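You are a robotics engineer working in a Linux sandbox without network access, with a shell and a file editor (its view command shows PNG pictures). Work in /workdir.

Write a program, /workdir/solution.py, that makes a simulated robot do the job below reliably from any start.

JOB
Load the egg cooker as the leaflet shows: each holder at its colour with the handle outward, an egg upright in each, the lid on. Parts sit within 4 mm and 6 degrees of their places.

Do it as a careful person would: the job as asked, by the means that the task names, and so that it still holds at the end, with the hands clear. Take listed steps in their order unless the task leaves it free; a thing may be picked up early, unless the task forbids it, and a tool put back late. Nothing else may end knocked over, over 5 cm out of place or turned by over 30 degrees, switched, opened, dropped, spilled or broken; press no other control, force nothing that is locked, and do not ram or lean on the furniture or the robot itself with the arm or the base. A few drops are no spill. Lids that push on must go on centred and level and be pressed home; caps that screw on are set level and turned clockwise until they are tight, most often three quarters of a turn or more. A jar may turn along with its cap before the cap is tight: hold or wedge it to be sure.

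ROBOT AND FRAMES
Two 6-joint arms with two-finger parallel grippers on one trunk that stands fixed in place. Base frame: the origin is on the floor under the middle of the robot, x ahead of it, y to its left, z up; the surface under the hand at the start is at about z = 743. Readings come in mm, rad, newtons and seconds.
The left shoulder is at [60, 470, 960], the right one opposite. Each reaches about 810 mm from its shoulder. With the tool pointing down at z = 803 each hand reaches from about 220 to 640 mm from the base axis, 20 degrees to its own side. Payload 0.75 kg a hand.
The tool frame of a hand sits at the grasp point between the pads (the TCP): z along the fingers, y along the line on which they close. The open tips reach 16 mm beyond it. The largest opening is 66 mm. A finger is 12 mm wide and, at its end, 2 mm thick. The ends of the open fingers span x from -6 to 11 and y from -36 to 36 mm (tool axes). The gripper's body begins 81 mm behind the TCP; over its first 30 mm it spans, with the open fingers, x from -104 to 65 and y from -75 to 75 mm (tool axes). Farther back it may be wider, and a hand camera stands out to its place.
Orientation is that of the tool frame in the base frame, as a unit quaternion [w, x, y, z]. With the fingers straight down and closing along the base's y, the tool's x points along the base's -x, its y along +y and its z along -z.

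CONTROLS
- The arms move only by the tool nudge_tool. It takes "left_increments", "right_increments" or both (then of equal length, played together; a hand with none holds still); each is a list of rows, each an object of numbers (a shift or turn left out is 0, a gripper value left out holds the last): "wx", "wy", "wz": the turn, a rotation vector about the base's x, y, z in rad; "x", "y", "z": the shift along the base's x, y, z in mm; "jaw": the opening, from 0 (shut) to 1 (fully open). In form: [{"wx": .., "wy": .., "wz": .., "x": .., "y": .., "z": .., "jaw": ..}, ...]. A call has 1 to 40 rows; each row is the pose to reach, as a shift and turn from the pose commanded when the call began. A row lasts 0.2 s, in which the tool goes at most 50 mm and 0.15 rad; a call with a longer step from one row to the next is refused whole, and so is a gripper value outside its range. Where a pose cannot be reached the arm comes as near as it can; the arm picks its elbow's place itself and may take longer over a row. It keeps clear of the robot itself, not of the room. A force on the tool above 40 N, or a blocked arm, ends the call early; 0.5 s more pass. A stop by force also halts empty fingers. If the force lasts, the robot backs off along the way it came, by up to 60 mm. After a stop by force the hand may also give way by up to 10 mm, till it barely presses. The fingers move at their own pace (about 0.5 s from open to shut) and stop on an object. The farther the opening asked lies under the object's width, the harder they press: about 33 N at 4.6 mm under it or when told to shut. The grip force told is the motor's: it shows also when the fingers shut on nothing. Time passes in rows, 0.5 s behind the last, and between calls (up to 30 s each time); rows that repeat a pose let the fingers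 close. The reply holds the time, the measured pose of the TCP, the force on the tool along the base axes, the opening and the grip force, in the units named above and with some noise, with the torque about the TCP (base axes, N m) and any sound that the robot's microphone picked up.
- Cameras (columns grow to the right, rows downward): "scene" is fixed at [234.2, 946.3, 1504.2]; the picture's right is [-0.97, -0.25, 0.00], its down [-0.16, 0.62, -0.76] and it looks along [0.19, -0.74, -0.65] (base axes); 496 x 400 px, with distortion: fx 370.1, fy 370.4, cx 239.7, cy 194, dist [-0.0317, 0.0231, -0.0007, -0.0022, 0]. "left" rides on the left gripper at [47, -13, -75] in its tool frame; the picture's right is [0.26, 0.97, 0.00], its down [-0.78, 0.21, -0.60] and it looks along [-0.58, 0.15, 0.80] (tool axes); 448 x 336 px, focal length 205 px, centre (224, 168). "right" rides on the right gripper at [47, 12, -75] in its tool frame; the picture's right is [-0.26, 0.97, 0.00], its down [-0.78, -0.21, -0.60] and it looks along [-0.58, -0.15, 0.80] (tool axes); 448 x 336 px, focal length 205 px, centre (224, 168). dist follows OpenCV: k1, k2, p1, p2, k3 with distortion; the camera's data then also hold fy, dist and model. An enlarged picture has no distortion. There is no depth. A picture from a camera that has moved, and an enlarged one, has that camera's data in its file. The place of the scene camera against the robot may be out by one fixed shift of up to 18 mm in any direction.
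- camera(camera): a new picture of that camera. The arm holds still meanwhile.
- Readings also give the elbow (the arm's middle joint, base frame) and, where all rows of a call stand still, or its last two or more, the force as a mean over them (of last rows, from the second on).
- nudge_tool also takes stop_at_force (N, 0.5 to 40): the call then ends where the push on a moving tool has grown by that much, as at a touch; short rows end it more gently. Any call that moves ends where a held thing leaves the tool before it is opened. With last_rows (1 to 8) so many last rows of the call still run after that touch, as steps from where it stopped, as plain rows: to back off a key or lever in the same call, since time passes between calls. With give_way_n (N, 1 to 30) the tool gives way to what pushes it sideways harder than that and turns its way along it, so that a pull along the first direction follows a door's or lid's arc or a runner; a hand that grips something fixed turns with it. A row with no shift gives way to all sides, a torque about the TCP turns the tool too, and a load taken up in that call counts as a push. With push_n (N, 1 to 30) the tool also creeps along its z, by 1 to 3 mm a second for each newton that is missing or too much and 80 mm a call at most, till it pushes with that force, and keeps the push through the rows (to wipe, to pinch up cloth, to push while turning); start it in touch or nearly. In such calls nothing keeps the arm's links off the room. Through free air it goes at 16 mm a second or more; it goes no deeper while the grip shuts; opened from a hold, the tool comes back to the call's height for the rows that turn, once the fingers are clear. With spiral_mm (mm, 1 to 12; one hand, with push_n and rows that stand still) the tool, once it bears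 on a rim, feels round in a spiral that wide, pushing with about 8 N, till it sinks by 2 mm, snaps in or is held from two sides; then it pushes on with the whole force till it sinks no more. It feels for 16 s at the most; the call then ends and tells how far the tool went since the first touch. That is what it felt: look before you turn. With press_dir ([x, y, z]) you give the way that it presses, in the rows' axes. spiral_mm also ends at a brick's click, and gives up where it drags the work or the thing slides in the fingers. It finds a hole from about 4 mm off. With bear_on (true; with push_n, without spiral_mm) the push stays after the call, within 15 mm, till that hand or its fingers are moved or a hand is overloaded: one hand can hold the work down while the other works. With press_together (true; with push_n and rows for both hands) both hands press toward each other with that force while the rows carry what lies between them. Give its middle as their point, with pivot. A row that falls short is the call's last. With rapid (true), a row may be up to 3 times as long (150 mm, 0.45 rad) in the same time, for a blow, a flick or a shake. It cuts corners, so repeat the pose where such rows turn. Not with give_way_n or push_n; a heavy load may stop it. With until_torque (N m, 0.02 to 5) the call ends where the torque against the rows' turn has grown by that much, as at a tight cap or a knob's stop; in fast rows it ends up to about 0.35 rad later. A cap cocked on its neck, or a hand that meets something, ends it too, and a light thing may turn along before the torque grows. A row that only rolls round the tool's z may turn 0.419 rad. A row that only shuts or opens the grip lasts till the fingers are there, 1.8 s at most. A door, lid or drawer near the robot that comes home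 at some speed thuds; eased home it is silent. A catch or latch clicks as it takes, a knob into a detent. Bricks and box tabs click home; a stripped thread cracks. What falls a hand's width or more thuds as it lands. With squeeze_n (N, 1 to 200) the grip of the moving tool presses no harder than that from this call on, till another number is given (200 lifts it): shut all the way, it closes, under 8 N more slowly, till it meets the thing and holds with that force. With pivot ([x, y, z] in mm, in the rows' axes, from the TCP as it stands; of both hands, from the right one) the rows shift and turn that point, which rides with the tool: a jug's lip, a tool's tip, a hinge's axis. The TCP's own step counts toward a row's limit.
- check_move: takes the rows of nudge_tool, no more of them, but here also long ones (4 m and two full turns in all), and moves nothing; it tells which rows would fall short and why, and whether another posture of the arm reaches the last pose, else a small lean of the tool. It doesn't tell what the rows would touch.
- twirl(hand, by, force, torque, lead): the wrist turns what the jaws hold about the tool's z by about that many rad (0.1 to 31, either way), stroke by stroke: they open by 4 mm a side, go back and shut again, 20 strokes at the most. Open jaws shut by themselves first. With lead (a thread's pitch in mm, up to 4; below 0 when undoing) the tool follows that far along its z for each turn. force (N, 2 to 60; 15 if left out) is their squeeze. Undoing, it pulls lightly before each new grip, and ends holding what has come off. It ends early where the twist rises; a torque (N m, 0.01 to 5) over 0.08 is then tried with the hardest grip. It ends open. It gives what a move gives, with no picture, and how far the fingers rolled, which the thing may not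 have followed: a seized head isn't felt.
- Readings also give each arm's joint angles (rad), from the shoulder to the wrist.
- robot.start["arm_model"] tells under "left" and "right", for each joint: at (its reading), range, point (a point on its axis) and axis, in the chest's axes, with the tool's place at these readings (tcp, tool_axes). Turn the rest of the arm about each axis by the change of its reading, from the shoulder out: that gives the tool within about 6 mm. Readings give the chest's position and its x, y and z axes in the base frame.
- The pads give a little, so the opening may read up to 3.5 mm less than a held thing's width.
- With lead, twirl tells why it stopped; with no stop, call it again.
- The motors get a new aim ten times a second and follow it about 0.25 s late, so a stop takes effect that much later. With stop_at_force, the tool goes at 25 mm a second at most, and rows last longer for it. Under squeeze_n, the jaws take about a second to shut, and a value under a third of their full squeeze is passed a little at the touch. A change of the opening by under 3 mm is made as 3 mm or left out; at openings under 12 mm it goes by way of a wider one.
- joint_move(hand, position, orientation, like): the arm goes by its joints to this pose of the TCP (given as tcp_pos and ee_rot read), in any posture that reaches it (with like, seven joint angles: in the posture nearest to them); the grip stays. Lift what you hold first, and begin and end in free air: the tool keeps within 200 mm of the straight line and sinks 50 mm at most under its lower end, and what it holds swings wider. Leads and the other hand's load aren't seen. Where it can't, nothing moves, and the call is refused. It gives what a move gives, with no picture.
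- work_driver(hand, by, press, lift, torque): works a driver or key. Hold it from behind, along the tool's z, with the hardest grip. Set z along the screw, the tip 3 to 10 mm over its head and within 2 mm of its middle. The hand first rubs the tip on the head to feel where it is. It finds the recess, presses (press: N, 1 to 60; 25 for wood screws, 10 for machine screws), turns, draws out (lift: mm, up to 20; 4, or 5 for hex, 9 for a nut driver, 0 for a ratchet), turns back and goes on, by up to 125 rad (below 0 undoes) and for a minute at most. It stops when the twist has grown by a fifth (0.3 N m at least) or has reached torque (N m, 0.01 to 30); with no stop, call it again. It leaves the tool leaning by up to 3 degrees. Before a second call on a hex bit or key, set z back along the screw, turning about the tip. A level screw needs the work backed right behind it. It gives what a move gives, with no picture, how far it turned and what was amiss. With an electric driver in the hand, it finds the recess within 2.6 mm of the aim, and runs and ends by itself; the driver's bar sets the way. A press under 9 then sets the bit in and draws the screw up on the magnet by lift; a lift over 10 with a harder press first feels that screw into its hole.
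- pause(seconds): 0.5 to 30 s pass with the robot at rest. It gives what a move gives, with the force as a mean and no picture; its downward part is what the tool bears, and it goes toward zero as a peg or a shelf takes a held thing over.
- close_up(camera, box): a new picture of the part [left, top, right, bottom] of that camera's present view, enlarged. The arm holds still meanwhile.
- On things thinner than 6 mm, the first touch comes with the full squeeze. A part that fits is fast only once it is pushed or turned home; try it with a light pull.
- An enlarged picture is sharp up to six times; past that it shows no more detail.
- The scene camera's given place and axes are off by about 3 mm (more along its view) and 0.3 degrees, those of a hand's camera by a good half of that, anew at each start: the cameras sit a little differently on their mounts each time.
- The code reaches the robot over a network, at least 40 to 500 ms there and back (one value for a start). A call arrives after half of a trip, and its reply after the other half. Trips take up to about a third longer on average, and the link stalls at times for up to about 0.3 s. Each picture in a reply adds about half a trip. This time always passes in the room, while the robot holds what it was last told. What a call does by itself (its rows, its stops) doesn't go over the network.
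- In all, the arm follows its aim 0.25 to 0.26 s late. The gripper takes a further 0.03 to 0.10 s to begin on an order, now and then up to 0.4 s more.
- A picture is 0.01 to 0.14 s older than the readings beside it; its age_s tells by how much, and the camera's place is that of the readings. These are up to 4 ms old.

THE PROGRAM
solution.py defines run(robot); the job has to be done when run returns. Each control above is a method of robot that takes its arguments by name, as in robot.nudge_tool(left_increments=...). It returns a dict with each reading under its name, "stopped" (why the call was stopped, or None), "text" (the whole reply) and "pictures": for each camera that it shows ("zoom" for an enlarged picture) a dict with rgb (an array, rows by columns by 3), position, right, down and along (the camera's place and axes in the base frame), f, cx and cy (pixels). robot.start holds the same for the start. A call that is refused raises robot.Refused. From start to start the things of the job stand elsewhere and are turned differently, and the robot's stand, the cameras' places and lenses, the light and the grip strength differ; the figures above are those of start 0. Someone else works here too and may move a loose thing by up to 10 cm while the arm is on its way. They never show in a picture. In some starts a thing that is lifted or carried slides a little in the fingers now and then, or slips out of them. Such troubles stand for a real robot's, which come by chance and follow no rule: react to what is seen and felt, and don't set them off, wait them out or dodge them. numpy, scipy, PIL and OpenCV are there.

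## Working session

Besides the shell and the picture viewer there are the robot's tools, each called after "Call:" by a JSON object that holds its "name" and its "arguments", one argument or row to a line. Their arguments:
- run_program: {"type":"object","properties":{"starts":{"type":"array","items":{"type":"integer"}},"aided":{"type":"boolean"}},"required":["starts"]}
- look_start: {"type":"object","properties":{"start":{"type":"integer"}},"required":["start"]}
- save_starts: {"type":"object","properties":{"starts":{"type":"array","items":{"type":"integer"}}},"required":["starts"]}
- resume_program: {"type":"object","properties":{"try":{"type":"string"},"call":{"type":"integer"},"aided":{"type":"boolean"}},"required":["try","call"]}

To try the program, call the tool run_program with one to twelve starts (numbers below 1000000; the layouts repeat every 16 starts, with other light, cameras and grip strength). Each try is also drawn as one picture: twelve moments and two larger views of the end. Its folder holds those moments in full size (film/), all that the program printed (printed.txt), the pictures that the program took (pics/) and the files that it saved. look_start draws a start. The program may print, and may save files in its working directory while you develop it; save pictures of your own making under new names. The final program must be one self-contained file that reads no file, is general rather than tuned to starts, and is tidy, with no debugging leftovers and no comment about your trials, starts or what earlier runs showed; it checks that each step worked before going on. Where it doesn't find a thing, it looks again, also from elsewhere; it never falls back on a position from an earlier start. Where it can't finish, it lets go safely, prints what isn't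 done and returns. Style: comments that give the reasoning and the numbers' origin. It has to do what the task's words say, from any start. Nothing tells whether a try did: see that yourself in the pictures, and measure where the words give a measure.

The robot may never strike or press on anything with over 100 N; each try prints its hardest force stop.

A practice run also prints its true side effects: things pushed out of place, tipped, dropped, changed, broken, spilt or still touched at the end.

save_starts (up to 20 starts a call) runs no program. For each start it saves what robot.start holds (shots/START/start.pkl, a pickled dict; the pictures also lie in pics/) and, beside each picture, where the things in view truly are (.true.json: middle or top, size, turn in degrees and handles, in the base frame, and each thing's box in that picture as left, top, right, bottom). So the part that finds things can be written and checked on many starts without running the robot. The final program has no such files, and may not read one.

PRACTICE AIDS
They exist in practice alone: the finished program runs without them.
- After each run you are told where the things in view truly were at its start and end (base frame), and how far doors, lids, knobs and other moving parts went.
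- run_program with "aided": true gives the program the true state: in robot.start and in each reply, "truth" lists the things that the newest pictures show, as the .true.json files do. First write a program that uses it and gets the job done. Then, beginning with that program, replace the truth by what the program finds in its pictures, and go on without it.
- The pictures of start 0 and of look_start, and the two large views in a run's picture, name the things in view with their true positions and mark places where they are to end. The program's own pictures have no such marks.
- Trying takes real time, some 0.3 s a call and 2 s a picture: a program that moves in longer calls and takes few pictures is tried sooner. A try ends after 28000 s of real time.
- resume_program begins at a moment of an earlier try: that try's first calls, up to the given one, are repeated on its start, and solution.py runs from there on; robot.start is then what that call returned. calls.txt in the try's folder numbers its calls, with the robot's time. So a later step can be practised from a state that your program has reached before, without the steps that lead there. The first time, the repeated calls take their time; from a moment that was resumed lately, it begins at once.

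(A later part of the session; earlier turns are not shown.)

```bash
cd /workdir; sed -n 120,300p parts/2_shapes.py; cat parts/7_look.py
```

```text
        columns = np.ascontiguousarray(points.T, np.float32)
        for corners in self.boxes.astype(np.float32):
            gap = np.maximum(corners[:3, None] - columns, columns - corners[3:, None])
            nearest = np.minimum(nearest, norm(np.maximum(gap, 0), axis=0)
                                 + np.minimum(gap.max(0), 0))
        for ball in self.balls.astype(np.float32):
            nearest = np.minimum(nearest, norm(columns - ball[:3, None], axis=0) - ball[3])
        return nearest


# Each shape has its origin in the middle of its underside.  The cooker's x runs along it and its
# y away from the side with the label.
RIM, FLOOR = 110.0, 30.0    # the cooker's rim and the floor of its 204 x 142 mm well
GUARD_PLATE = 12.0          # top of the guard's plate, on which the grid and the holders stand
GRID_WALL = 22.0
RING, RING_HOLE = 21.0, 19.5    # top of a holder's ring plate, and the radius of its hole
KNOB = np.array([0, 29, 101.0])   # middle of a holder's 18 x 12 x 26 mm handle
HANDLE = np.vstack([KNOB + lattice((-8, 0, 8), (-5, 5), (-12, -4, 4, 12)),     # 1 mm deep in it
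                    lattice((-5, 5), [24], np.arange(24, 88, 8))])
EGG_IN_RING, EGG_IN_BOARD = 5.5, 6.0    # height of an egg's underside there
EGG_WAIST = 24.5            # height of an egg's widest part
LID_RIB = 5.0               # the ribs under the lid sink so far into the well
COLUMNS, ROW = (70, 0, -70), 39     # the cells, in the leaflet's order of columns
MARK_ROW = 82.5             # the colour marks on the rim


def fin_edges(bottom, top):
    """The 44 x 4 mm fin by which the guard and the grid are carried."""
    return [rectangle(0, 0, top, 22, 2, 5)] + [line((x, y, bottom), (x, y, top), 3)
                                               for x in (-22, 22) for y in (-2, 2)]


def cooker_shape():
    edges = [rectangle(0, 0, RIM, 102, 71, 4, -1), rectangle(0, 0, RIM - 2, 119.8, 91.7, 12),
             rectangle(0, 0, 0, 120, 92, 16)]
    edges += [rectangle(x, side * MARK_ROW, RIM + 0.5, 16, 5.5, 4.5)
              for x in COLUMNS for side in SIDES]
    edges += [line((-100, -92.5, z), (100, -92.5, z), 16) for z in (35.4, 85)]   # the label
    edges += [line((x, -92.5, 35.4), (x, -92.5, 85), 6) for x in (-100, 100)]
    walls = []
    for side in SIDES:   # the upper outer edges are rounded, hence the narrower top layer
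        walls += [box(0, side * 81.5, 120, 10.5, 0, RIM - 2), box(side * 111, 0, 9, 71, 0, RIM - 2),
                  box(0, side * 80, 117, 9, RIM - 3, RIM),
                  box(side * 109.5, 0, 7.5, 71, RIM - 3, RIM)]
    return Shape(edges, walls + [box(0, 0, 102, 71, 0, FLOOR), box(0, 0, 144, 12, 0, 5)])


def guard_shape():
    """Only a few of its holes are used, since they fit just as well a whole row further on."""
    edges = [circle(9.79 * i, 9.55 * j, GUARD_PLATE, 2.7, 4, -1)
             for i in range(-9, 10, 3) for j in ((-6, -2, 2, 6) if i % 2 else (-4, 4))]
    edges += [rectangle(0, 0, GUARD_PLATE - 1, 100.5, 69.5, 3)]    # its outline as seen aslant
    feet = [box(90 * i, 57 * j, 5, 5, 0, GUARD_PLATE - 2) for i in SIDES for j in SIDES]
    return Shape(edges + fin_edges(GUARD_PLATE, 34),
                 [box(0, 0, 100, 69, GUARD_PLATE - 2, GUARD_PLATE),
                  box(0, 0, 22, 2, GUARD_PLATE, 34)] + feet, period=np.pi)


def grid_shape():
    """The light tops of its walls look 0.5 mm wider a side than they are.  Their feet stand in
    shadow, and so get few samples."""
    edges = fin_edges(27, 52) + [rectangle(0, 0, 27, 28, 12, 8)]
    walls = [box(0, 0, 22, 2, 27, 52), box(0, 0, 28, 12, 24, 27)]
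    for y in (-ROW, ROW):
        edges += [rectangle(0, y, GRID_WALL, 100, 30, 7), rectangle(0, y, 0, 100, 30, 12, -1)]
        walls += [box(0, y + side * 28.25, 99.5, 1.25, 0, GRID_WALL) for side in SIDES]
        for x in COLUMNS:
            edges += [rectangle(x, y, GRID_WALL, 26.5, 26.5, 7, -1),
                      rectangle(x, y, 0, 26.5, 26.5, 40, 1)]
            walls += [box(x + side * 28.25, y, 1.25, 27, 0, GRID_WALL) for side in SIDES]
    return Shape(edges, walls, period=np.pi)


def holder_shape():
    edges = [rectangle(0, 0, RING, 25, 25, 4), rectangle(0, 0, 3, 25, 25, 7),
             circle(0, 0, RING, RING_HOLE, 28)]
    edges += [line((side * 6, 24, 24), (side * 6, 24, 86), 14) for side in SIDES]
    solids = [box(0, 0, 25, 25, 0, 3), box(0, 0, 25, 25, RING - 2, RING),
              box(0, 24, 5.6, 1, 3, 88), box(0, KNOB[1], 9, 6, 88, 114)]
    falls = [about("y", 100 * DEG), about("y", -100 * DEG), about("x", 117 * DEG),
             about("x", -84 * DEG)]     # on a plate's edge and the handle
    leans = [*about("x", np.arange(-24, -80, -15) * DEG),   # mostly toward the heavy handle
             *about("y", np.array([-70, -45, 45, 70]) * DEG)]
    return Shape(edges, solids, toppled=falls, leaning=leans,
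                 curved=(lambda way: KNOB + np.sign(way) * (6, 3, 10) + 3 * unit(way), 36))


def egg_shape():
    angle = np.linspace(0, np.pi, 120)
    radii = 21.37 * np.abs(np.sin(angle)) ** 1.07 * (1 + 0.15 * np.cos(angle))
    balls = [(0, 0, 20, 19.8), (0, 0, 25, 21.5), (0, 0, 34, 19), (0, 0, 43, 13.7)]
    return Shape(balls=balls, curved=(turned_body(radii, 28.5 * (1 - np.cos(angle))), 64),
                 period=0, toppled=[about("y", 90 * DEG)])


def lid_shape():
    edges = [rectangle(0, 0, 7.5, 114, 58, 6)]
    edges += [rectangle(side * 97.5, 0, LID_RIB, 3, 50, 8, 1) for side in SIDES]
    solids = [box(0, 0, 114, 58, LID_RIB, 9), box(0, 0, 9, 9, 9, 32)]
    solids += [box(side * 97.5, 0, 2.5, 50, 0, LID_RIB) for side in SIDES]
    knob = turned_body((8.5, 10.2, 10.9, 10.9, 10.2, 8.5), (20, 20.7, 22.4, 29.6, 31.3, 32))
    return Shape(edges, solids, curved=(knob, 32), period=np.pi, clear=True)


def board_shape():
    holes = [circle(x, y, 20, 18, 8) for x in (-33, 33) for y in (-66, 0, 66)]
    return Shape([rectangle(0, 0, 20, 66, 100, 6), rectangle(0, 0, 0, 66, 100, 8)] + holes,
                 [box(0, 0, 66, 100, 0, 20)], period=np.pi)


def leaflet_shape():
    """A 420 x 302 mm card that leans back by 30 degrees, with the frames round its drawings."""
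    def at(x, up):
        return x, up * np.sin(30 * DEG), up * np.cos(30 * DEG)
    edges = [line(at(-201, up), at(201, up), 20) for up in (0, 96, 184, 272, 302)]
    edges += [line(at(x, 8), at(x, 272), 16) for x in (-210, 0, 210)]
    edges += [line(at(x, 96), at(x, 272), 10) for x in (-100.5, 100.5)]
    steps = [(-210, at(0, up + 20)[1], at(0, up)[2], 210, 170, at(0, up + 20)[2])
             for up in range(0, 300, 20)]
    return Shape(edges, steps, clear=True)


COOKER, GUARD, GRID, HOLDER = cooker_shape(), guard_shape(), grid_shape(), holder_shape()
EGG, LID, BOARD, LEAFLET = egg_shape(), lid_shape(), board_shape(), leaflet_shape()
NAMES = {COOKER: "cooker", LEAFLET: "leaflet", GUARD: "element guard", GRID: "holder grid",
         LID: "lid", BOARD: "egg board", HOLDER: "holder", EGG: "egg"}
# The robot's shoulders, with the margin that it keeps round them, and the plate that carries them,
# which overhangs the table (base frame).
PEDESTAL = Shape(boxes=[box(75, 0, 105, 605, 775, 835)]
                 + [box(60, 470 * side, 85, 85, 835, 1030) for side in SIDES], spacing=200)

# A finger in cross-sections: tool z, its x from and to, and its inner and outer face counted from
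# half the opening.  The inner faces lean, so flat things are held by the very tips.
FINGER = np.array([(16, -3, 9, 0, 2), (0, -8, 12, 1.2, 8), (-15, -14, 15, 2.3, 14),
                   (-30, -19, 18, 3.4, 21), (-38, -22, 21, 4, 23.5), (-47, -25, 27, 4.7, 25.5),
                   (-57, -28, 28, 5.5, 26.5), (-66, -21, 21, 6, 26.5), (-73, -21, 21, 6.5, 26.5)])
TIP = np.array([3.0, 0, 16])    # midway between the finger tips, in the tool frame
FULL_OPENING = 66.0
# The rest of the hand: rail, its top plate, hand camera, the housing opposite, neck and wrist.
HAND = Shape(boxes=[box(0, 0, 19, 77, -100, -73), box(0, 0, 34, 45, -104, -95),
                    box(52, 0, 13, 26, -96, -74), box(-88, 0, 27, 27, -138, -93),
                    box(-14, 0, 28, 20, -135, -88), box(0, 0, 30, 30, -225, -135)], spacing=27)


def finger_bounds(heights):
    return [np.interp(-heights, -FINGER[:, 0], column) for column in FINGER.T[1:]]


def finger_sections(opening, heights):
    """Points round both fingers at the given tool heights: [finger, height, point, xyz]."""
    low, high, inner, outer = finger_bounds(heights)
    ring = [np.c_[low + (high - low) * share, face + opening / 2, heights]
            for face in (inner, outer) for share in (0, 1 / 3, 2 / 3, 1)]
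    return np.stack(ring, 1) * np.array([[1, -1, 1], [1, 1, 1]])[:, None, None]


def hand_distance(points, opening):
    """How far each set of points in the tool frame is from the fingers and the hand."""
    x, y, z = np.moveaxis(points, -1, 0)
    low, high, inner, outer = finger_bounds(z)
    y = np.abs(y) - np.reshape(opening, (-1, 1)) / 2
    gaps = np.array([np.maximum(low - x, x - high), np.maximum(inner - y, y - outer), z - TIP[2]])
    fingers = norm(np.maximum(gaps, 0), axis=0) + np.minimum(gaps.max(0), 0)
    return np.minimum(np.where(z < FINGER[-1, 0], np.inf, fingers),
                      HAND.distance(points.reshape(-1, 3)).reshape(z.shape)).min(1)


def hand_skin(opening):
    """Points that cover the fingers and the hand, for one opening or for many."""
    heights = np.array([16, 10, 4, -2, -8, -14, -20, -27, -35, -45, -55, -66])
    fingers = finger_sections(0, heights).reshape(-1, 3)
    sides = np.repeat([-0.5, 0.5, 0], [len(fingers) // 2] * 2 + [len(HAND.skin)])
    return np.vstack([fingers, HAND.skin]) + np.multiply.outer(opening, np.outer(sides, (0, 1, 0)))


# ------------------------------------------------------------------------------------- looking

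WANTED = {COOKER: 1, LEAFLET: 1, GUARD: 1, GRID: 1, LID: 1, BOARD: 1, EGG: 6, HOLDER: 6}
CELLS = [(x, side) for side in SIDES for x in COLUMNS]
COLOURS = ("black", "white", "blue", "green", "yellow", "red")  # as the leaflet takes them


class Lookout:
    """Finds the things and keeps track of them, with the scene's and the hands' cameras."""

    def __init__(self, robot, planner):
        self.planner, self.world, self.arms = planner, planner.world, planner.arms
        # Its given place may be out by up to 18 mm, and its axes by 0.3 degrees.
        self.scene = Camera(robot, "scene", self.world.belief, None, doubt(10, 10, 0.3, 0.3))

    def overview(self, points, per_mm):
        """The scene camera's picture of the points, without what the arms hide."""
        view = self.scene.view(points, per_mm)
        for arm in self.arms:
            arm.hide(view)
        return view

    def tour(self, point, count, arms=None):
        """Pictures of a point by the nearest hand, from postures that differ widely."""
        for arm in sorted(arms or self.arms, key=lambda arm: norm(arm.shoulder - point)):
            postures = self.planner.viewpoints(arm, point)
            postures = postures[np.abs(postures[:, 5]) < 2.4]
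            if len(postures):
                novelty = np.full(len(postures), np.inf)
                for _ in range(count):
                    posture = postures[novelty.argmax()]
                    novelty = np.minimum(novelty, norm(postures - posture, axis=1))
                    self.planner.travel(arm, posture, FULL_OPENING)
                    yield arm.look()
                return

    def take_in(self, view, but=None):
        """Correct the estimates by all that a picture shows; returns what it should show but
        does not."""
        absent = []
        for thing in self.planner.others(but):
            share = self.world.share_in_view(view, thing) if thing.shape is not LEAFLET else 0
            seen = share > 0.2 and self.world.observe(view, thing)
            per_mm = view.focal / norm(thing.middle - view.camera.pose[:3, 3])
            if not seen and share > 0.7 and per_mm > 0.4:
                debug_say("absent", thing, round(share, 2), round(norm(view.camera.pose[:3, 3] - thing.middle)))  # DEBUG
                absent.append(thing)
        return absent

    def confirm(self, view, thing):
        """Whether the thing is seen.  What is round it comes first, since that fixes the camera."""
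        self.take_in(view, thing)
        return self.world.observe(view, thing, nudged=True)

    def look_again(self, thing):
        """Look for the thing from other sides, and forget it if it is not there.

        In the cooker a forgotten thing is hard to find again, so there each look is wider.
        """
        for view in self.tour(thing.middle, 6 if thing.in_cooker else 2):
            if self.confirm(view, thing):
                return True
            thing.loosen(thing.in_cooker * doubt(4, 5, 10, 6), shift(*thing.middle))
        self.world.forget(thing)
        return False

    def close_ups(self, thing):
        """Enlarged pictures of a thing, from four sides on which little of it is hidden."""
        def plain(view):
            self.take_in(view, thing)
            return self.world.share_in_view(view, thing) > 0.4
        for view in itertools.islice(filter(plain, self.tour(thing.middle, 9)), 4):
            yield view.camera.view(thing.surroundings(8), 3)

    def tell_axis(self, egg, turns):
        """Find which of these turns about its middle sets a fallen egg's pose right.

        It looks much the same end for end, so enlarged pictures have to tell.  If they show no egg
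        at all, it is forgotten.
        """
        middle = shift(z=EGG.high[2] / 2)
        turns, spread = middle @ turns @ inv(middle), np.diag(doubt(3, 3, 5, 5) ** 2)
        hits = np.zeros(len(turns))
        for view in self.close_ups(egg):
            hits += [view.fit(EGG, pose, pose, spread, self.world.blockers(view, egg))[3]
                     for pose in inv(view.camera.pose) @ egg.pose @ turns]
        debug_say("ends", np.sort(hits)[::-1][:6])  # DEBUG
        egg.attach(egg.parent, egg.pose @ turns[hits.argmax()])
        egg.loosen(doubt(4, 4, 8, 8), shift(*egg.middle))
        if not sum(self.world.observe(view, egg) for view in self.close_ups(egg)):
            self.world.forget(egg)

    def shell_votes(self, view, points):
        """What a picture tells for or against an unknown egg at each point."""
        seen = moved(inv(view.camera.pose), points)
        known = [blocker for blocker in self.world.blockers(view) if blocker[0] is EGG]
        telling = view.shows(points, self.world) & ~view.blocked(2 * seen, known)   # none behind it
        return telling * np.where(is_shell(view.colours(seen)), 1.0, -2.0)

    def search_cooker(self, cooker):
        """Look for an egg that has fallen into the cooker, where it may lie at any height and
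        angle: it fills the space that looks brown from all sides."""
        axes = np.arange(-100, 101, 5), np.arange(-70, 71, 5), np.arange(FLOOR, RIM + 40, 5)
        points, votes = moved(cooker.pose, lattice(*axes)), np.zeros(list(map(len, axes)))
        for view in self.tour(cooker.pose[:3, 3] + (0, 0, RIM), 6):
            self.take_in(view)
            votes += uniform_filter(self.shell_votes(view, points).reshape(votes.shape), 7)
        debug_say("stray", votes.max(), points[votes.argmax()])  # DEBUG
        if votes.max() > 0.8:   # one clear view is worth 1, but the walls hide much
            egg = Thing(EGG, cooker, shift(*points[votes.argmax()]) @ shift(z=-EGG.high[2] / 2))
            self.world.things.append(egg)
            x, y, z = unit(box_skin((-1, -1, -1, 1, 1, 1), 0.5)).T
            self.tell_axis(egg, about("z", np.arctan2(y, x)) @ about("y", np.arccos(z)))

    def search_on_top(self, shape, cooker):
        """Look for a part that has fallen onto other things, near where it left the hand."""
        world, spot, shots = self.world, self.world.vacated[shape], []
        for view in self.tour(spot + (0, 0, RIM), 6):
            self.take_in(view)
            shots.append((view, view.camera.pose, world.blockers(view)))
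        places = spot + lattice(*[np.arange(-108, 109, 12)] * 2, np.arange(20, 171, 15))
        gaps = clearance(places[:, None], world.things, 60)
        places, spread = places[(gaps > 5) & (gaps < 50)], np.diag(doubt(1, 1, 0.5, 0.5) ** 2)
        found, most = None, 100     # fewer hits than that are found in any clutter
        for pose in joint_poses(shots, shape, places) if shots and len(places) else ():
            shares, hits = np.transpose([
                view.fit(shape, *[inv(camera) @ pose] * 2, spread, blockers)[2:]
                for view, camera, blockers in shots])
            if (hits.sum() > most and np.median(shares) > GOOD_FIT
                    and clearance(moved(pose, shape.skin), world.things) > -6):
                found, most = pose, hits.sum()
        debug_say("on top", NAMES[shape], most, found is not None and found[:3, 3])  # DEBUG
        if found is not None:
            thing = Thing(shape, cooker if cooker.is_under(found) else world.table, found)
            thing.loosen(doubt(3, 3, 2, 2))
            world.things.append(thing)
            self.look_again(thing)

    def read_marks(self, view, cooker):
        """The colours that a picture shows on the rim, as votes: [colour, cell]."""
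        pose, blockers = inv(view.camera.pose) @ cooker.pose, self.world.blockers(view, cooker)
        names = []
        for x, side in CELLS:
            mark, metal = (view.colour(moved(pose @ shift(x, side * MARK_ROW, RIM),
                                             lattice(along, (-2, 2), [0])), blockers)
                           for along in ((-10, -3, 3, 10), (-28, -23, 23, 28)))
            names.append(colour_name(mark, metal, 0.8))
        return np.array([[name == colour for name in names] for colour in COLOURS])

    def missing(self):
        return [shape for shape, count in WANTED.items() if len(self.world.all(shape)) < count]

    def take_stock(self, view, spot=None):
        """Round a spot, or else everywhere: forget what has gone, and find what is missing."""
        world = self.world
        area = world.area if spot is None else around(spot, 190)
        for thing in self.take_in(view):
            inside = (thing.middle[:2] > area[:2]).all() and (thing.middle[:2] < area[2:]).all()
            loose = thing.parent is world.table and thing.shape is not COOKER
            if inside and loose and not world.observe(view, thing, nudged=True):
                world.forget(thing)
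        for shape in self.missing():
            world.discover(view, shape, WANTED[shape] - len(world.all(shape)), area)
        spots = world.spots
        plain = ((spots[:, :2] - 30 > area[:2]) & (spots[:, :2] + 30 < area[2:])).all(1)
        for corner in lattice((-25, 25), (-25, 25), [10]):
            plain &= view.shows(spots + corner, world)
        world.unseen[plain] *= 0.2

    def survey(self):
        """Take stock by the scene camera, and again if the work turns out to lie to one side."""
        self.planner.park()
        for _ in range(2):
            area, heights = self.world.area, self.world.height + np.array([-8, 157])
            self.take_stock(self.overview(lattice(area[::2], area[1::2], heights), 1.0))
            if not self.missing() or abs(self.world.area[1] - area[1]) < 150:
                break

    def likely_spots(self):
        """How likely each spot is to hold a missing thing, before any looking."""
        spots = self.world.spots + (0, 0, 30)
        gaps = clearance(spots[:, None], self.world.things, 300)
        chances = np.exp(-norm((spots - spots.mean(0)) / (350, 650, np.inf), axis=1) ** 2)
        hints = [place for shape, place in self.world.vacated.items() if shape in self.missing()]
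        hints += [board.middle for board in self.world.all(BOARD) if EGG in self.missing()]
        for hint in hints:      # a thing is moved by up to 100 mm, or rolls about as far
            chances += 8 * np.exp(-(norm(spots - hint, axis=1) / 130) ** 2)
        return chances * (gaps > 5)

    def search(self):
        """Look with the hands for what is still missing."""
        nearness = np.exp(-(norm(SPOTS[:, None] - SPOTS, axis=2) / 70) ** 2)
        for _ in range(14):
            if not self.missing():
                break
            best = (nearness @ (self.world.unseen * self.likely_spots())).argmax()
            spot = self.world.spots[best] + (0, 0, 20)
            debug_say("search", spot, [NAMES[s] for s in self.missing()])  # DEBUG
            self.world.unseen[nearness[best] > 0.4] *= 0.3    # even if no hand gets a view of it
            for view in self.tour(spot, 2):
                self.take_stock(view, spot)
                if not self.missing():
                    break
```

```bash
cd /workdir; cat parts/4_belief.py
```

```text
# ------------------------------------------------------------------------------ what is where

class Belief:
    """A Kalman filter over the errors of all frames, six numbers to a frame."""

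    def __init__(self):
        self.errors = np.zeros(0)
        self.covariance = np.zeros((0, 0))

    def new_slot(self):
        self.errors = np.pad(self.errors, (0, 6))
        self.covariance = np.pad(self.covariance, (0, 6))
        return np.arange(len(self.errors) - 6, len(self.errors))

    def predict(self, camera, frame):
        """The frame's pose as the camera should see it, and its derivatives by the errors."""
        expected = inv(camera.pose) @ frame.pose
        slopes = np.zeros((6, len(self.errors)))
        for index in np.union1d(camera.slots(), frame.slots()):
            self.errors[index] += 1e-5
            slopes[:, index] = untwist(inv(camera.pose @ expected) @ frame.pose) / 1e-5
            self.errors[index] -= 1e-5
        return expected, slopes

    def correct(self, slopes, spread, step, information):
        """Take in a fit that moved a predicted pose with covariance `spread` by `step`."""
        gain = self.covariance @ slopes.T @ inv(spread)
        self.errors += gain @ step
        self.covariance -= gain @ (spread - inv(inv(spread) + information)) @ gain.T
        self.covariance = (self.covariance + self.covariance.T) / 2


def doubt(level, height, tilt, yaw):
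    """Standard deviations of a pose's six numbers, from mm and degrees."""
    return np.array([level, level, height, tilt * DEG, tilt * DEG, yaw * DEG])


class Frame:
    """A pose relative to a parent frame (None for the base), with an error that is estimated."""

    def __init__(self, belief, parent, base, deviation):
        self.belief, self.slot = belief, belief.new_slot()
        self.parent, self.base = parent, base
        self.fade(0, deviation)

    @property
    def local(self):
        return self.base @ cached_twist(tuple(self.belief.errors[self.slot]))

    @property
    def pose(self):
        return self.parent.pose @ self.local if self.parent else self.local

    def slots(self):
        return np.r_[self.parent.slots(), self.slot] if self.parent else self.slot

    def attach(self, parent, pose):
        """From now on the frame rides on `parent`, starting from `pose` in the base frame."""
        self.parent, self.base = parent, inv(parent.pose) @ pose
        self.fade(0, np.zeros(6))

    def loosen(self, deviation, axes=None):
        """Add doubt, along and about its own axes or those of another pose in the base frame."""
        axes = np.eye(4) if axes is None else inv(self.pose) @ axes
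        turn, lever = axes[:3, :3], np.cross(axes[:3, 3], axes[:3, :3].T).T
        factor = np.block([[turn, lever], [0 * turn, turn]]) * deviation
        self.belief.covariance[np.ix_(self.slot, self.slot)] += factor @ factor.T

    def fade(self, kept, deviation):
        """Forget the error's estimate but for the share `kept`."""
        self.belief.errors[self.slot] *= kept
        self.belief.covariance[self.slot] *= kept
        self.belief.covariance[:, self.slot] *= kept
        self.loosen(np.sqrt(1 - kept ** 2) * deviation)


class Thing(Frame):
    def __init__(self, shape, parent, pose):
        super().__init__(parent.belief, parent, inv(parent.pose) @ pose, np.zeros(6))
        self.shape = shape
        self.votes = Counter()  # a holder's colour as the pictures have shown it
        self.tries = 0          # how often the robot has set about moving it

    @property
    def colour(self):
        return max(self.votes, key=self.votes.get, default=None)

    @property
    def in_cooker(self):
        return is_of_cooker(self.parent)

    @property
    def middle(self):
        return moved(self.pose, self.shape.corners).mean(0)

    def surroundings(self, margin):
        """The corners of a box round the thing."""
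        corners = moved(self.pose, self.shape.corners)
        return corners + margin * np.sign(corners - self.middle)

    def is_under(self, pose):
        return (np.abs((inv(self.pose) @ pose)[:2, 3]) < self.shape.high[:2]).all()

    def __str__(self):
        return f"{self.colour} holder" if self.colour else NAMES[self.shape]


def is_of_cooker(frame):
    """Whether the frame is the cooker, or a thing that it carries."""
    return isinstance(frame, Thing) and (frame.shape is COOKER or frame.in_cooker)


# The work area's x and y from and to, and spots for searching it.  It runs from the robot's plate
# to a little beyond the arms' reach, and over the table's length to both sides of the cooker.
WORK_AREA = np.array([190, -790, 950, 790])
SPOTS = lattice(np.arange(230, 860, 40), np.arange(-680, 681, 40), [0])
FIT_NOISE = doubt(0.2, 0.3, 0.15, 0.1)  # what the models' own errors leave open in one picture
# How far a thing may slide, in the tool's axes: mainly along the pads and round the closing line.
SLIDE = np.array([3, 0.2, 3, 1.5 * DEG, 6 * DEG, 1 * DEG])
# Shares of samples that lie on an edge.  A true fit has 0.6 even in a poor picture, but a wide
# search finds as much in clutter.  Beyond a clean fit there is no need to search on.
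GOOD_FIT, SURE_FIT, CLEAN_FIT = 0.55, 0.7, 0.88


def around(spot, half_width):
    return np.r_[spot[:2] - half_width, spot[:2] + half_width]


def handle_colour(view, pose, blockers):
    handle = KNOB + lattice((-3, 3), (-2, 2), (-6, 0, 6))
    ring = circle(0, 0, RING, 23, 12)[:, :3]
    colours = (view.colour(moved(pose, points), blockers) for points in (handle, ring))
    return colour_name(*colours, 0.42)      # its upright faces get half the light of a level one


class World:
    """The things found so far, and the means to find and follow them in pictures."""

    def __init__(self):
        self.belief = Belief()
        # The table's height is given only roughly; the pictures make it exact.
        self.table = Frame(self.belief, None, shift(z=743), doubt(0, 10, 0, 0))
        self.things = []
        self.vacated = {}   # shape: the place from which such a thing has last gone
        self.unseen = np.ones(len(SPOTS))   # the chance that a missing thing there was overlooked

    def all(self, shape):
        return [thing for thing in self.things if thing.shape is shape]

    @property
    def height(self):
        return self.table.pose[2, 3]

    @property
    def centre(self):
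        """The y at which the work area has its middle: the cooker's, once that is found."""
        return next((cooker.pose[1, 3] for cooker in self.all(COOKER)), 0.0)

    @property
    def area(self):
        return WORK_AREA + (0, self.centre) * 2

    @property
    def spots(self):
        return SPOTS + (0, self.centre, self.height)

    def forget(self, thing):
        debug_say("forget", thing, thing.pose[:3, 3])  # DEBUG
        self.things.remove(thing)
        self.vacated[thing.shape] = np.r_[thing.middle[:2], self.height]
        self.unseen[:] = 1

    def is_new_colour(self, name, but=None):
        return name and name not in [thing.colour for thing in self.things if thing is not but]

    def blockers(self, view, but=None):
        back = inv(view.camera.pose)
        return [(thing.shape, back @ thing.pose) for thing in self.things if thing is not but]

    def share_in_view(self, view, thing):
        pose = inv(view.camera.pose) @ thing.pose
        return (len(view.visible(thing.shape, pose, self.blockers(view, thing)))
                / len(thing.shape.seen_from(inv(pose)[:3, 3])))

    def match(self, view, thing, seek=True):
        """Fit the thing to a picture.  Returns the fit's merit (0 if the thing is not there, 1 for
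        a clean fit just where expected), its number of hits, the pose, and the arguments for
        correcting the belief."""
        shape = thing.shape
        expected, slopes = self.belief.predict(view.camera, thing)
        spread = slopes @ self.belief.covariance @ slopes.T + np.diag(FIT_NOISE ** 2)
        # Distance comes from apparent size, which blur and bevels falsify by about 0.15 mm a side.
        sight = inv(expected)[:3, 3] * 0.15 / shape.radius
        spread[:3, :3] += np.outer(sight, sight)
        blockers, fits = self.blockers(view, thing), []
        restarts = view.seek(shape, expected, spread, blockers) if seek else ()
        for start in itertools.chain([expected], restarts):
            pose, information, quality, hits = view.fit(shape, start, expected, spread, blockers)
            step = untwist(inv(expected) @ pose)
            surprise = step @ inv(spread) @ step    # 6 is usual for six numbers
            merit = quality ** 2 * np.exp(-surprise / 25)
            fits.append((merit, hits, quality, surprise, pose, step, information))
            if len(fits) > 1 and quality > CLEAN_FIT:
                break
        best = max(fits, key=lambda fit: fit[0] * fit[1] ** 0.5)    # by merit, and by hits a little
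        merit, hits, quality, surprise, pose, step, information = best
        debug_fit(view, thing, pose, blockers, quality, hits, step, surprise)  # DEBUG
        needed = SURE_FIT if len(fits) > 4 and shape is COOKER else GOOD_FIT
        good = quality >= needed and hits >= 20 and surprise < 40
        return good * merit, hits, pose, (slopes, spread, step, information)

    def observe(self, view, thing, nudged=False, seek=True):
        """Correct all estimates by a picture of the thing; False if it is not where expected.

        With `nudged` it may have been pushed or have slid a little, if that fits better by more
        than chance explains for so many samples.
        """
        merit, _, pose, correction = self.match(view, thing, seek)
        if nudged and merit < 0.7:
            before = self.belief.covariance.copy()
            if thing.parent is self.table and tilt_of(thing.pose) < 5 * DEG:
                thing.loosen(doubt(6, 0, 0, 6))
            elif thing.parent is self.table or thing.in_cooker:
                thing.loosen(doubt(4, 4, 5, 5), shift(*thing.middle))
            elif thing.parent is view.camera.parent:
                thing.loosen(SLIDE, thing.parent.pose @ shift(*TIP))
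            else:   # the hand's camera tells how it is held, so the hand is off across this view
                thing.parent.loosen(doubt(5, 0, 0, 0), view.camera.pose)
            loose = self.match(view, thing)
            if merit < loose[0] * (1 - 2.3 / np.sqrt(loose[1] + 1)):
                merit, _, pose, correction = loose
            else:
                self.belief.covariance = before
        if merit:
            self.belief.correct(*correction)
        if merit and thing.shape is HOLDER and not thing.tries:     # later the hand shades it
            name = handle_colour(view, pose, self.blockers(view, thing))
            if self.is_new_colour(name, thing):
                thing.votes[name] += view.focal / pose[2, 3]
        return merit > 0

    def candidates(self, view, shape, rest, area):
        """Places and turns on the table at which the picture resembles the shape, best first."""
        back, skin = inv(view.camera.pose), moved(rest, shape.skin)
        radius = norm(skin[:, :2], axis=1).max()
        period = shape.period if rest is shape.rests[0] else 2 * np.pi
        step = 4 if radius < 60 else 6
        yaws = np.arange(0, period or 1e-3, 1.5 * step / radius)
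        if shape in (LEAFLET, COOKER):      # their print faces the robot, more or less
            yaws = yaws[np.sin(yaws) < (-0.6 if shape is LEAFLET else 0)]
        side = 24 * step    # within a patch this wide the shape shows the same edges
        offsets = lattice(*[np.arange(0, side, step) - side / 2] * 2, [0])
        found = []
        for x, y in lattice(np.arange(area[0], area[2], side), np.arange(area[1], area[3], side)):
            middle = np.array([x + side / 2, y + side / 2, self.height])
            places = middle + offsets
            usable = view.is_free(moved(back, places + (0, 0, min(skin[:, 2].max(), 30))))
            for thing in self.things:
                if {thing.shape, shape} != {EGG, BOARD}:
                    local = moved(inv(thing.pose), places + (0, 0, 10))
                    usable &= ((local < thing.shape.low) | (local > thing.shape.high)).any(1)
            if not usable.any():
                continue
            places, slides = places[usable], np.float32(offsets[usable] @ back[:3, :3].T)
            for yaw in yaws:
                pose = back @ flat(*middle, yaw) @ rest
                edges = shape.seen_from(inv(pose)[:3, 3], 1 + len(shape.edges) // 100)
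                points = np.repeat(slides[:, None], len(edges), 1)
                points += np.float32(moved(pose, edges[:, :3]))
                blur = 0.55 * step * view.focal / max(pose[2, 3], 100)
                scores = view.agreement(pose, edges, points, blur)
                found += [(scores[k], *places[k], yaw)
                          for k in np.argsort(-scores)[:2 if period else 60]]
        chosen = []
        for _, x, y, z, yaw in sorted(found, reverse=True)[:3000]:
            if all(np.hypot(x - a, y - b) > 2.5 * step
                   or abs(wrapped(yaw - c, period or 1)) * radius > 5 * step for a, b, c in chosen):
                chosen.append((x, y, yaw))
                yield back @ flat(x, y, z, yaw) @ rest

    def discover(self, view, shape, wanted, area):
        """Add up to `wanted` things of this shape that are on the table and not yet known.

        Once such a thing has gone from where it was, toppled ones are looked for as well, and
        leaning ones near that place.
        """
        fits, blockers, searches = [], self.blockers(view), [(shape.rests[0], area)]
        if shape in self.vacated:
            searches += [(rest, area) for rest in shape.rests[1:]]
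            searches += [(lean, around(self.vacated[shape], 140)) for lean in shape.leans]
        for rest, patch in searches:
            deviation = doubt(8, 4, 0.3, 8) if rest is shape.rests[0] else doubt(7, 7, 6, 6)
            spread = np.diag(deviation ** 2)
            for pose in itertools.islice(self.candidates(view, shape, rest, patch), 8 + 8 * wanted):
                start = next(view.seek(shape, pose, spread / 6, blockers), pose)
                pose, _, quality, hits = view.fit(shape, start, pose, spread, blockers)
                fits.append((quality ** 2 * hits, pose, spread, rest))
        for _, pose, spread, rest in sorted(fits, key=lambda fit: -fit[0]):
            # Those taken meanwhile may hide parts of this one, so it is judged anew.
            pose, _, quality, hits = view.fit(shape, pose, pose, spread / 9, self.blockers(view))
            needed = 0.3 * len(shape.seen_from(inv(pose)[:3, 3]))
            debug_cand(view, shape, pose, quality, hits, needed)  # DEBUG
            if hits >= needed and quality >= (SURE_FIT if hits < 150 else GOOD_FIT):
                wanted -= self.admit(view, shape, rest, pose)
            if not wanted:
                break

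    def admit(self, view, shape, rest, pose):
        """Make a thing of a fit if its colour is right and its place is free."""
        blockers, height = self.blockers(view), self.height
        if any(rest is lean for lean in shape.leans):   # any angle is possible, so the fit's holds
            rest = shape.grounded(view.camera.pose @ pose)
        found, upright = view.camera.pose @ pose @ inv(rest), rest is shape.rests[0]
        deviation = doubt(30, 0.3, 0.1, 10) if upright else doubt(30, 2, 4, 10)
        if shape is HOLDER and not self.is_new_colour(handle_colour(view, pose, blockers)):
            return False
        if shape is EGG:
            inside = moved(pose, 0.7 * EGG.skin + (0, 0, 9))
            seen = view.is_free(inside) & ~view.blocked(inside, blockers)
            if seen.mean() < 0.3 or is_shell(view.colours(inside[seen])).mean() < 0.85:
                return False
            if any(board.is_under(found) for board in self.all(BOARD)):
                height += EGG_IN_BOARD if upright else 2 * EGG_IN_BOARD
                if EGG in self.vacated:     # after a fall it may lean in its hole
                    deviation = doubt(30, 2, 12, 10)
        eye = view.camera.pose[:3, 3]   # slide it along the line of sight onto what it stands on
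        place = eye + (found[:3, 3] - eye) * (height - eye[2]) / (found[2, 3] - eye[2])
        standing = flat(*place, yaw_of(found)) @ rest
        others = [thing for thing in self.things if {thing.shape, shape} != {EGG, BOARD}]
        middle = moved(standing, shape.corners).mean(0)
        if (clearance(moved(standing, shape.skin)[None], others)[0] < -4
                or any(norm(thing.middle - middle) < 30 for thing in others)):
            return False
        thing = Thing(shape, self.table, standing)
        thing.loosen(deviation, shift(*middle))
        if not self.observe(view, thing, seek=False):
            return False
        if shape is BOARD:      # eggs in it that were taken to stand on the table are found anew
            self.things = [other for other in self.things
                           if other.shape is not EGG or not thing.is_under(other.pose)]
        self.things.append(thing)
        debug_say("found", thing, thing.middle, round(tilt_of(thing.pose) / DEG))  # DEBUG
        return True


def clearance(points, things, limit=25.0):
    """For each set of points, its least distance from the things' solids, up to `limit`."""
    flat_points = points.reshape(-1, 3)
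    x, y, z = columns = np.ascontiguousarray(flat_points.T, np.float32)
    lowest, highest = columns.min(1), columns.max(1)
    nearest = np.full(len(flat_points), limit, np.float32)
    for shape, pose in [(thing.shape, thing.pose) for thing in things] + [(PEDESTAL, np.eye(4))]:
        corners = moved(pose, shape.corners)
        low, high = corners.min(0) - limit, corners.max(0) + limit
        if (low < highest).all() and (high > lowest).all():
            near = np.flatnonzero((z < high[2]) & (x > low[0]) & (x < high[0])
                                  & (y > low[1]) & (y < high[1]))
            nearest[near] = np.minimum(nearest[near],
                                       shape.distance(moved(inv(pose), flat_points[near])))
    return nearest.reshape(points.shape[:-1]).min(-1)
```

```bash
cd /workdir; ls runs | tail -15; for s in 930013 930016 930017; do d=$(ls -d runs/*065*$s* 2>/dev/null); echo $d; cat $d/printed.txt | head -40; ls $d; done; nproc
```

```text
064_start55
064_start930000
064_start930007
065_start930012
065_start930013
065_start930014
065_start930015
065_start930016
065_start930017
065_start930018
065_start930019
065_start930020
065_start930021
065_start930022
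065_start930023
runs/065_start930013
Trouble: the egg for the yellow mark is not found
Trouble: the egg for the red mark is not found
Trouble: the egg for the yellow mark is not found
Trouble: the egg for the red mark is not found
Trouble: the egg for the yellow mark is not found
Trouble: the egg for the red mark is not found
Trouble: the egg for the yellow mark is not found
Trouble: the egg for the red mark is not found
Trouble: the egg for the yellow mark is not found
Trouble: the egg for the red mark is not found
Trouble: the egg for the yellow mark is not found
Trouble: the egg for the red mark is not found
Trouble: the egg for the yellow mark is not found
Trouble: the egg is no longer where it was
Trouble: the egg may have fallen over
Trouble: the egg is no longer where it was
Giving up: nothing more may go in while a part is out of its place
Not in place: the egg for the yellow mark, the egg for the red mark, the lid
calls.txt
film
film.png
pics
printed.txt
solution.py
runs/065_start930016
Trouble: no hand can bring the element guard to its place
Trouble: no hand can bring the element guard to its place
Trouble: no hand can bring the element guard to its place
Trouble: no hand can bring the element guard to its place
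Trouble: no hand can bring the element guard to its place
Trouble: no hand can bring the element guard to its place
Trouble: no hand can bring the element guard to its place
Trouble: no hand can bring the element guard to its place
Giving up: nothing more may go in while a part is out of its place
Not in place: the element guard, the holder grid, the holder for the black mark, the holder for the white mark, the holder for the blue mark, the holder for the green mark, the holder for the yellow mark, the holder for the red mark, the egg for the black mark, the egg for the white mark, the egg for the blue mark, the egg for the green mark, the egg for the yellow mark, the egg for the red mark, the lid
calls.txt
film
film.png
pics
printed.txt
solution.py
runs/065_start930017
Trouble: no hand can bring the element guard to its place
Trouble: no hand can bring the element guard to its place
Trouble: no hand can bring the element guard to its place
Trouble: no hand can bring the element guard to its place
Trouble: no hand can bring the element guard to its place
Trouble: no hand can bring the element guard to its place
Trouble: no hand can bring the element guard to its place
Trouble: no hand can bring the element guard to its place
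Giving up: nothing more may go in while a part is out of its place
Not in place: the element guard, the holder grid, the holder for the black mark, the holder for the white mark, the holder for the blue mark, the holder for the green mark, the holder for the yellow mark, the holder for the red mark, the egg for the black mark, the egg for the white mark, the egg for the blue mark, the egg for the green mark, the egg for the yellow mark, the egg for the red mark, the lid
calls.txt
film
film.png
pics
printed.txt
solution.py
2
```

Call:
{"name": "save_starts", "arguments": {
  "starts": [930013,930016,930017]
}}

```text
shots/930013: start.pkl, pics/000_scene.true.json, pics/000_right.true.json, pics/000_left.true.json
shots/930016: start.pkl, pics/000_scene.true.json, pics/000_right.true.json, pics/000_left.true.json
shots/930017: start.pkl, pics/000_scene.true.json, pics/000_right.true.json, pics/000_left.true.json
```

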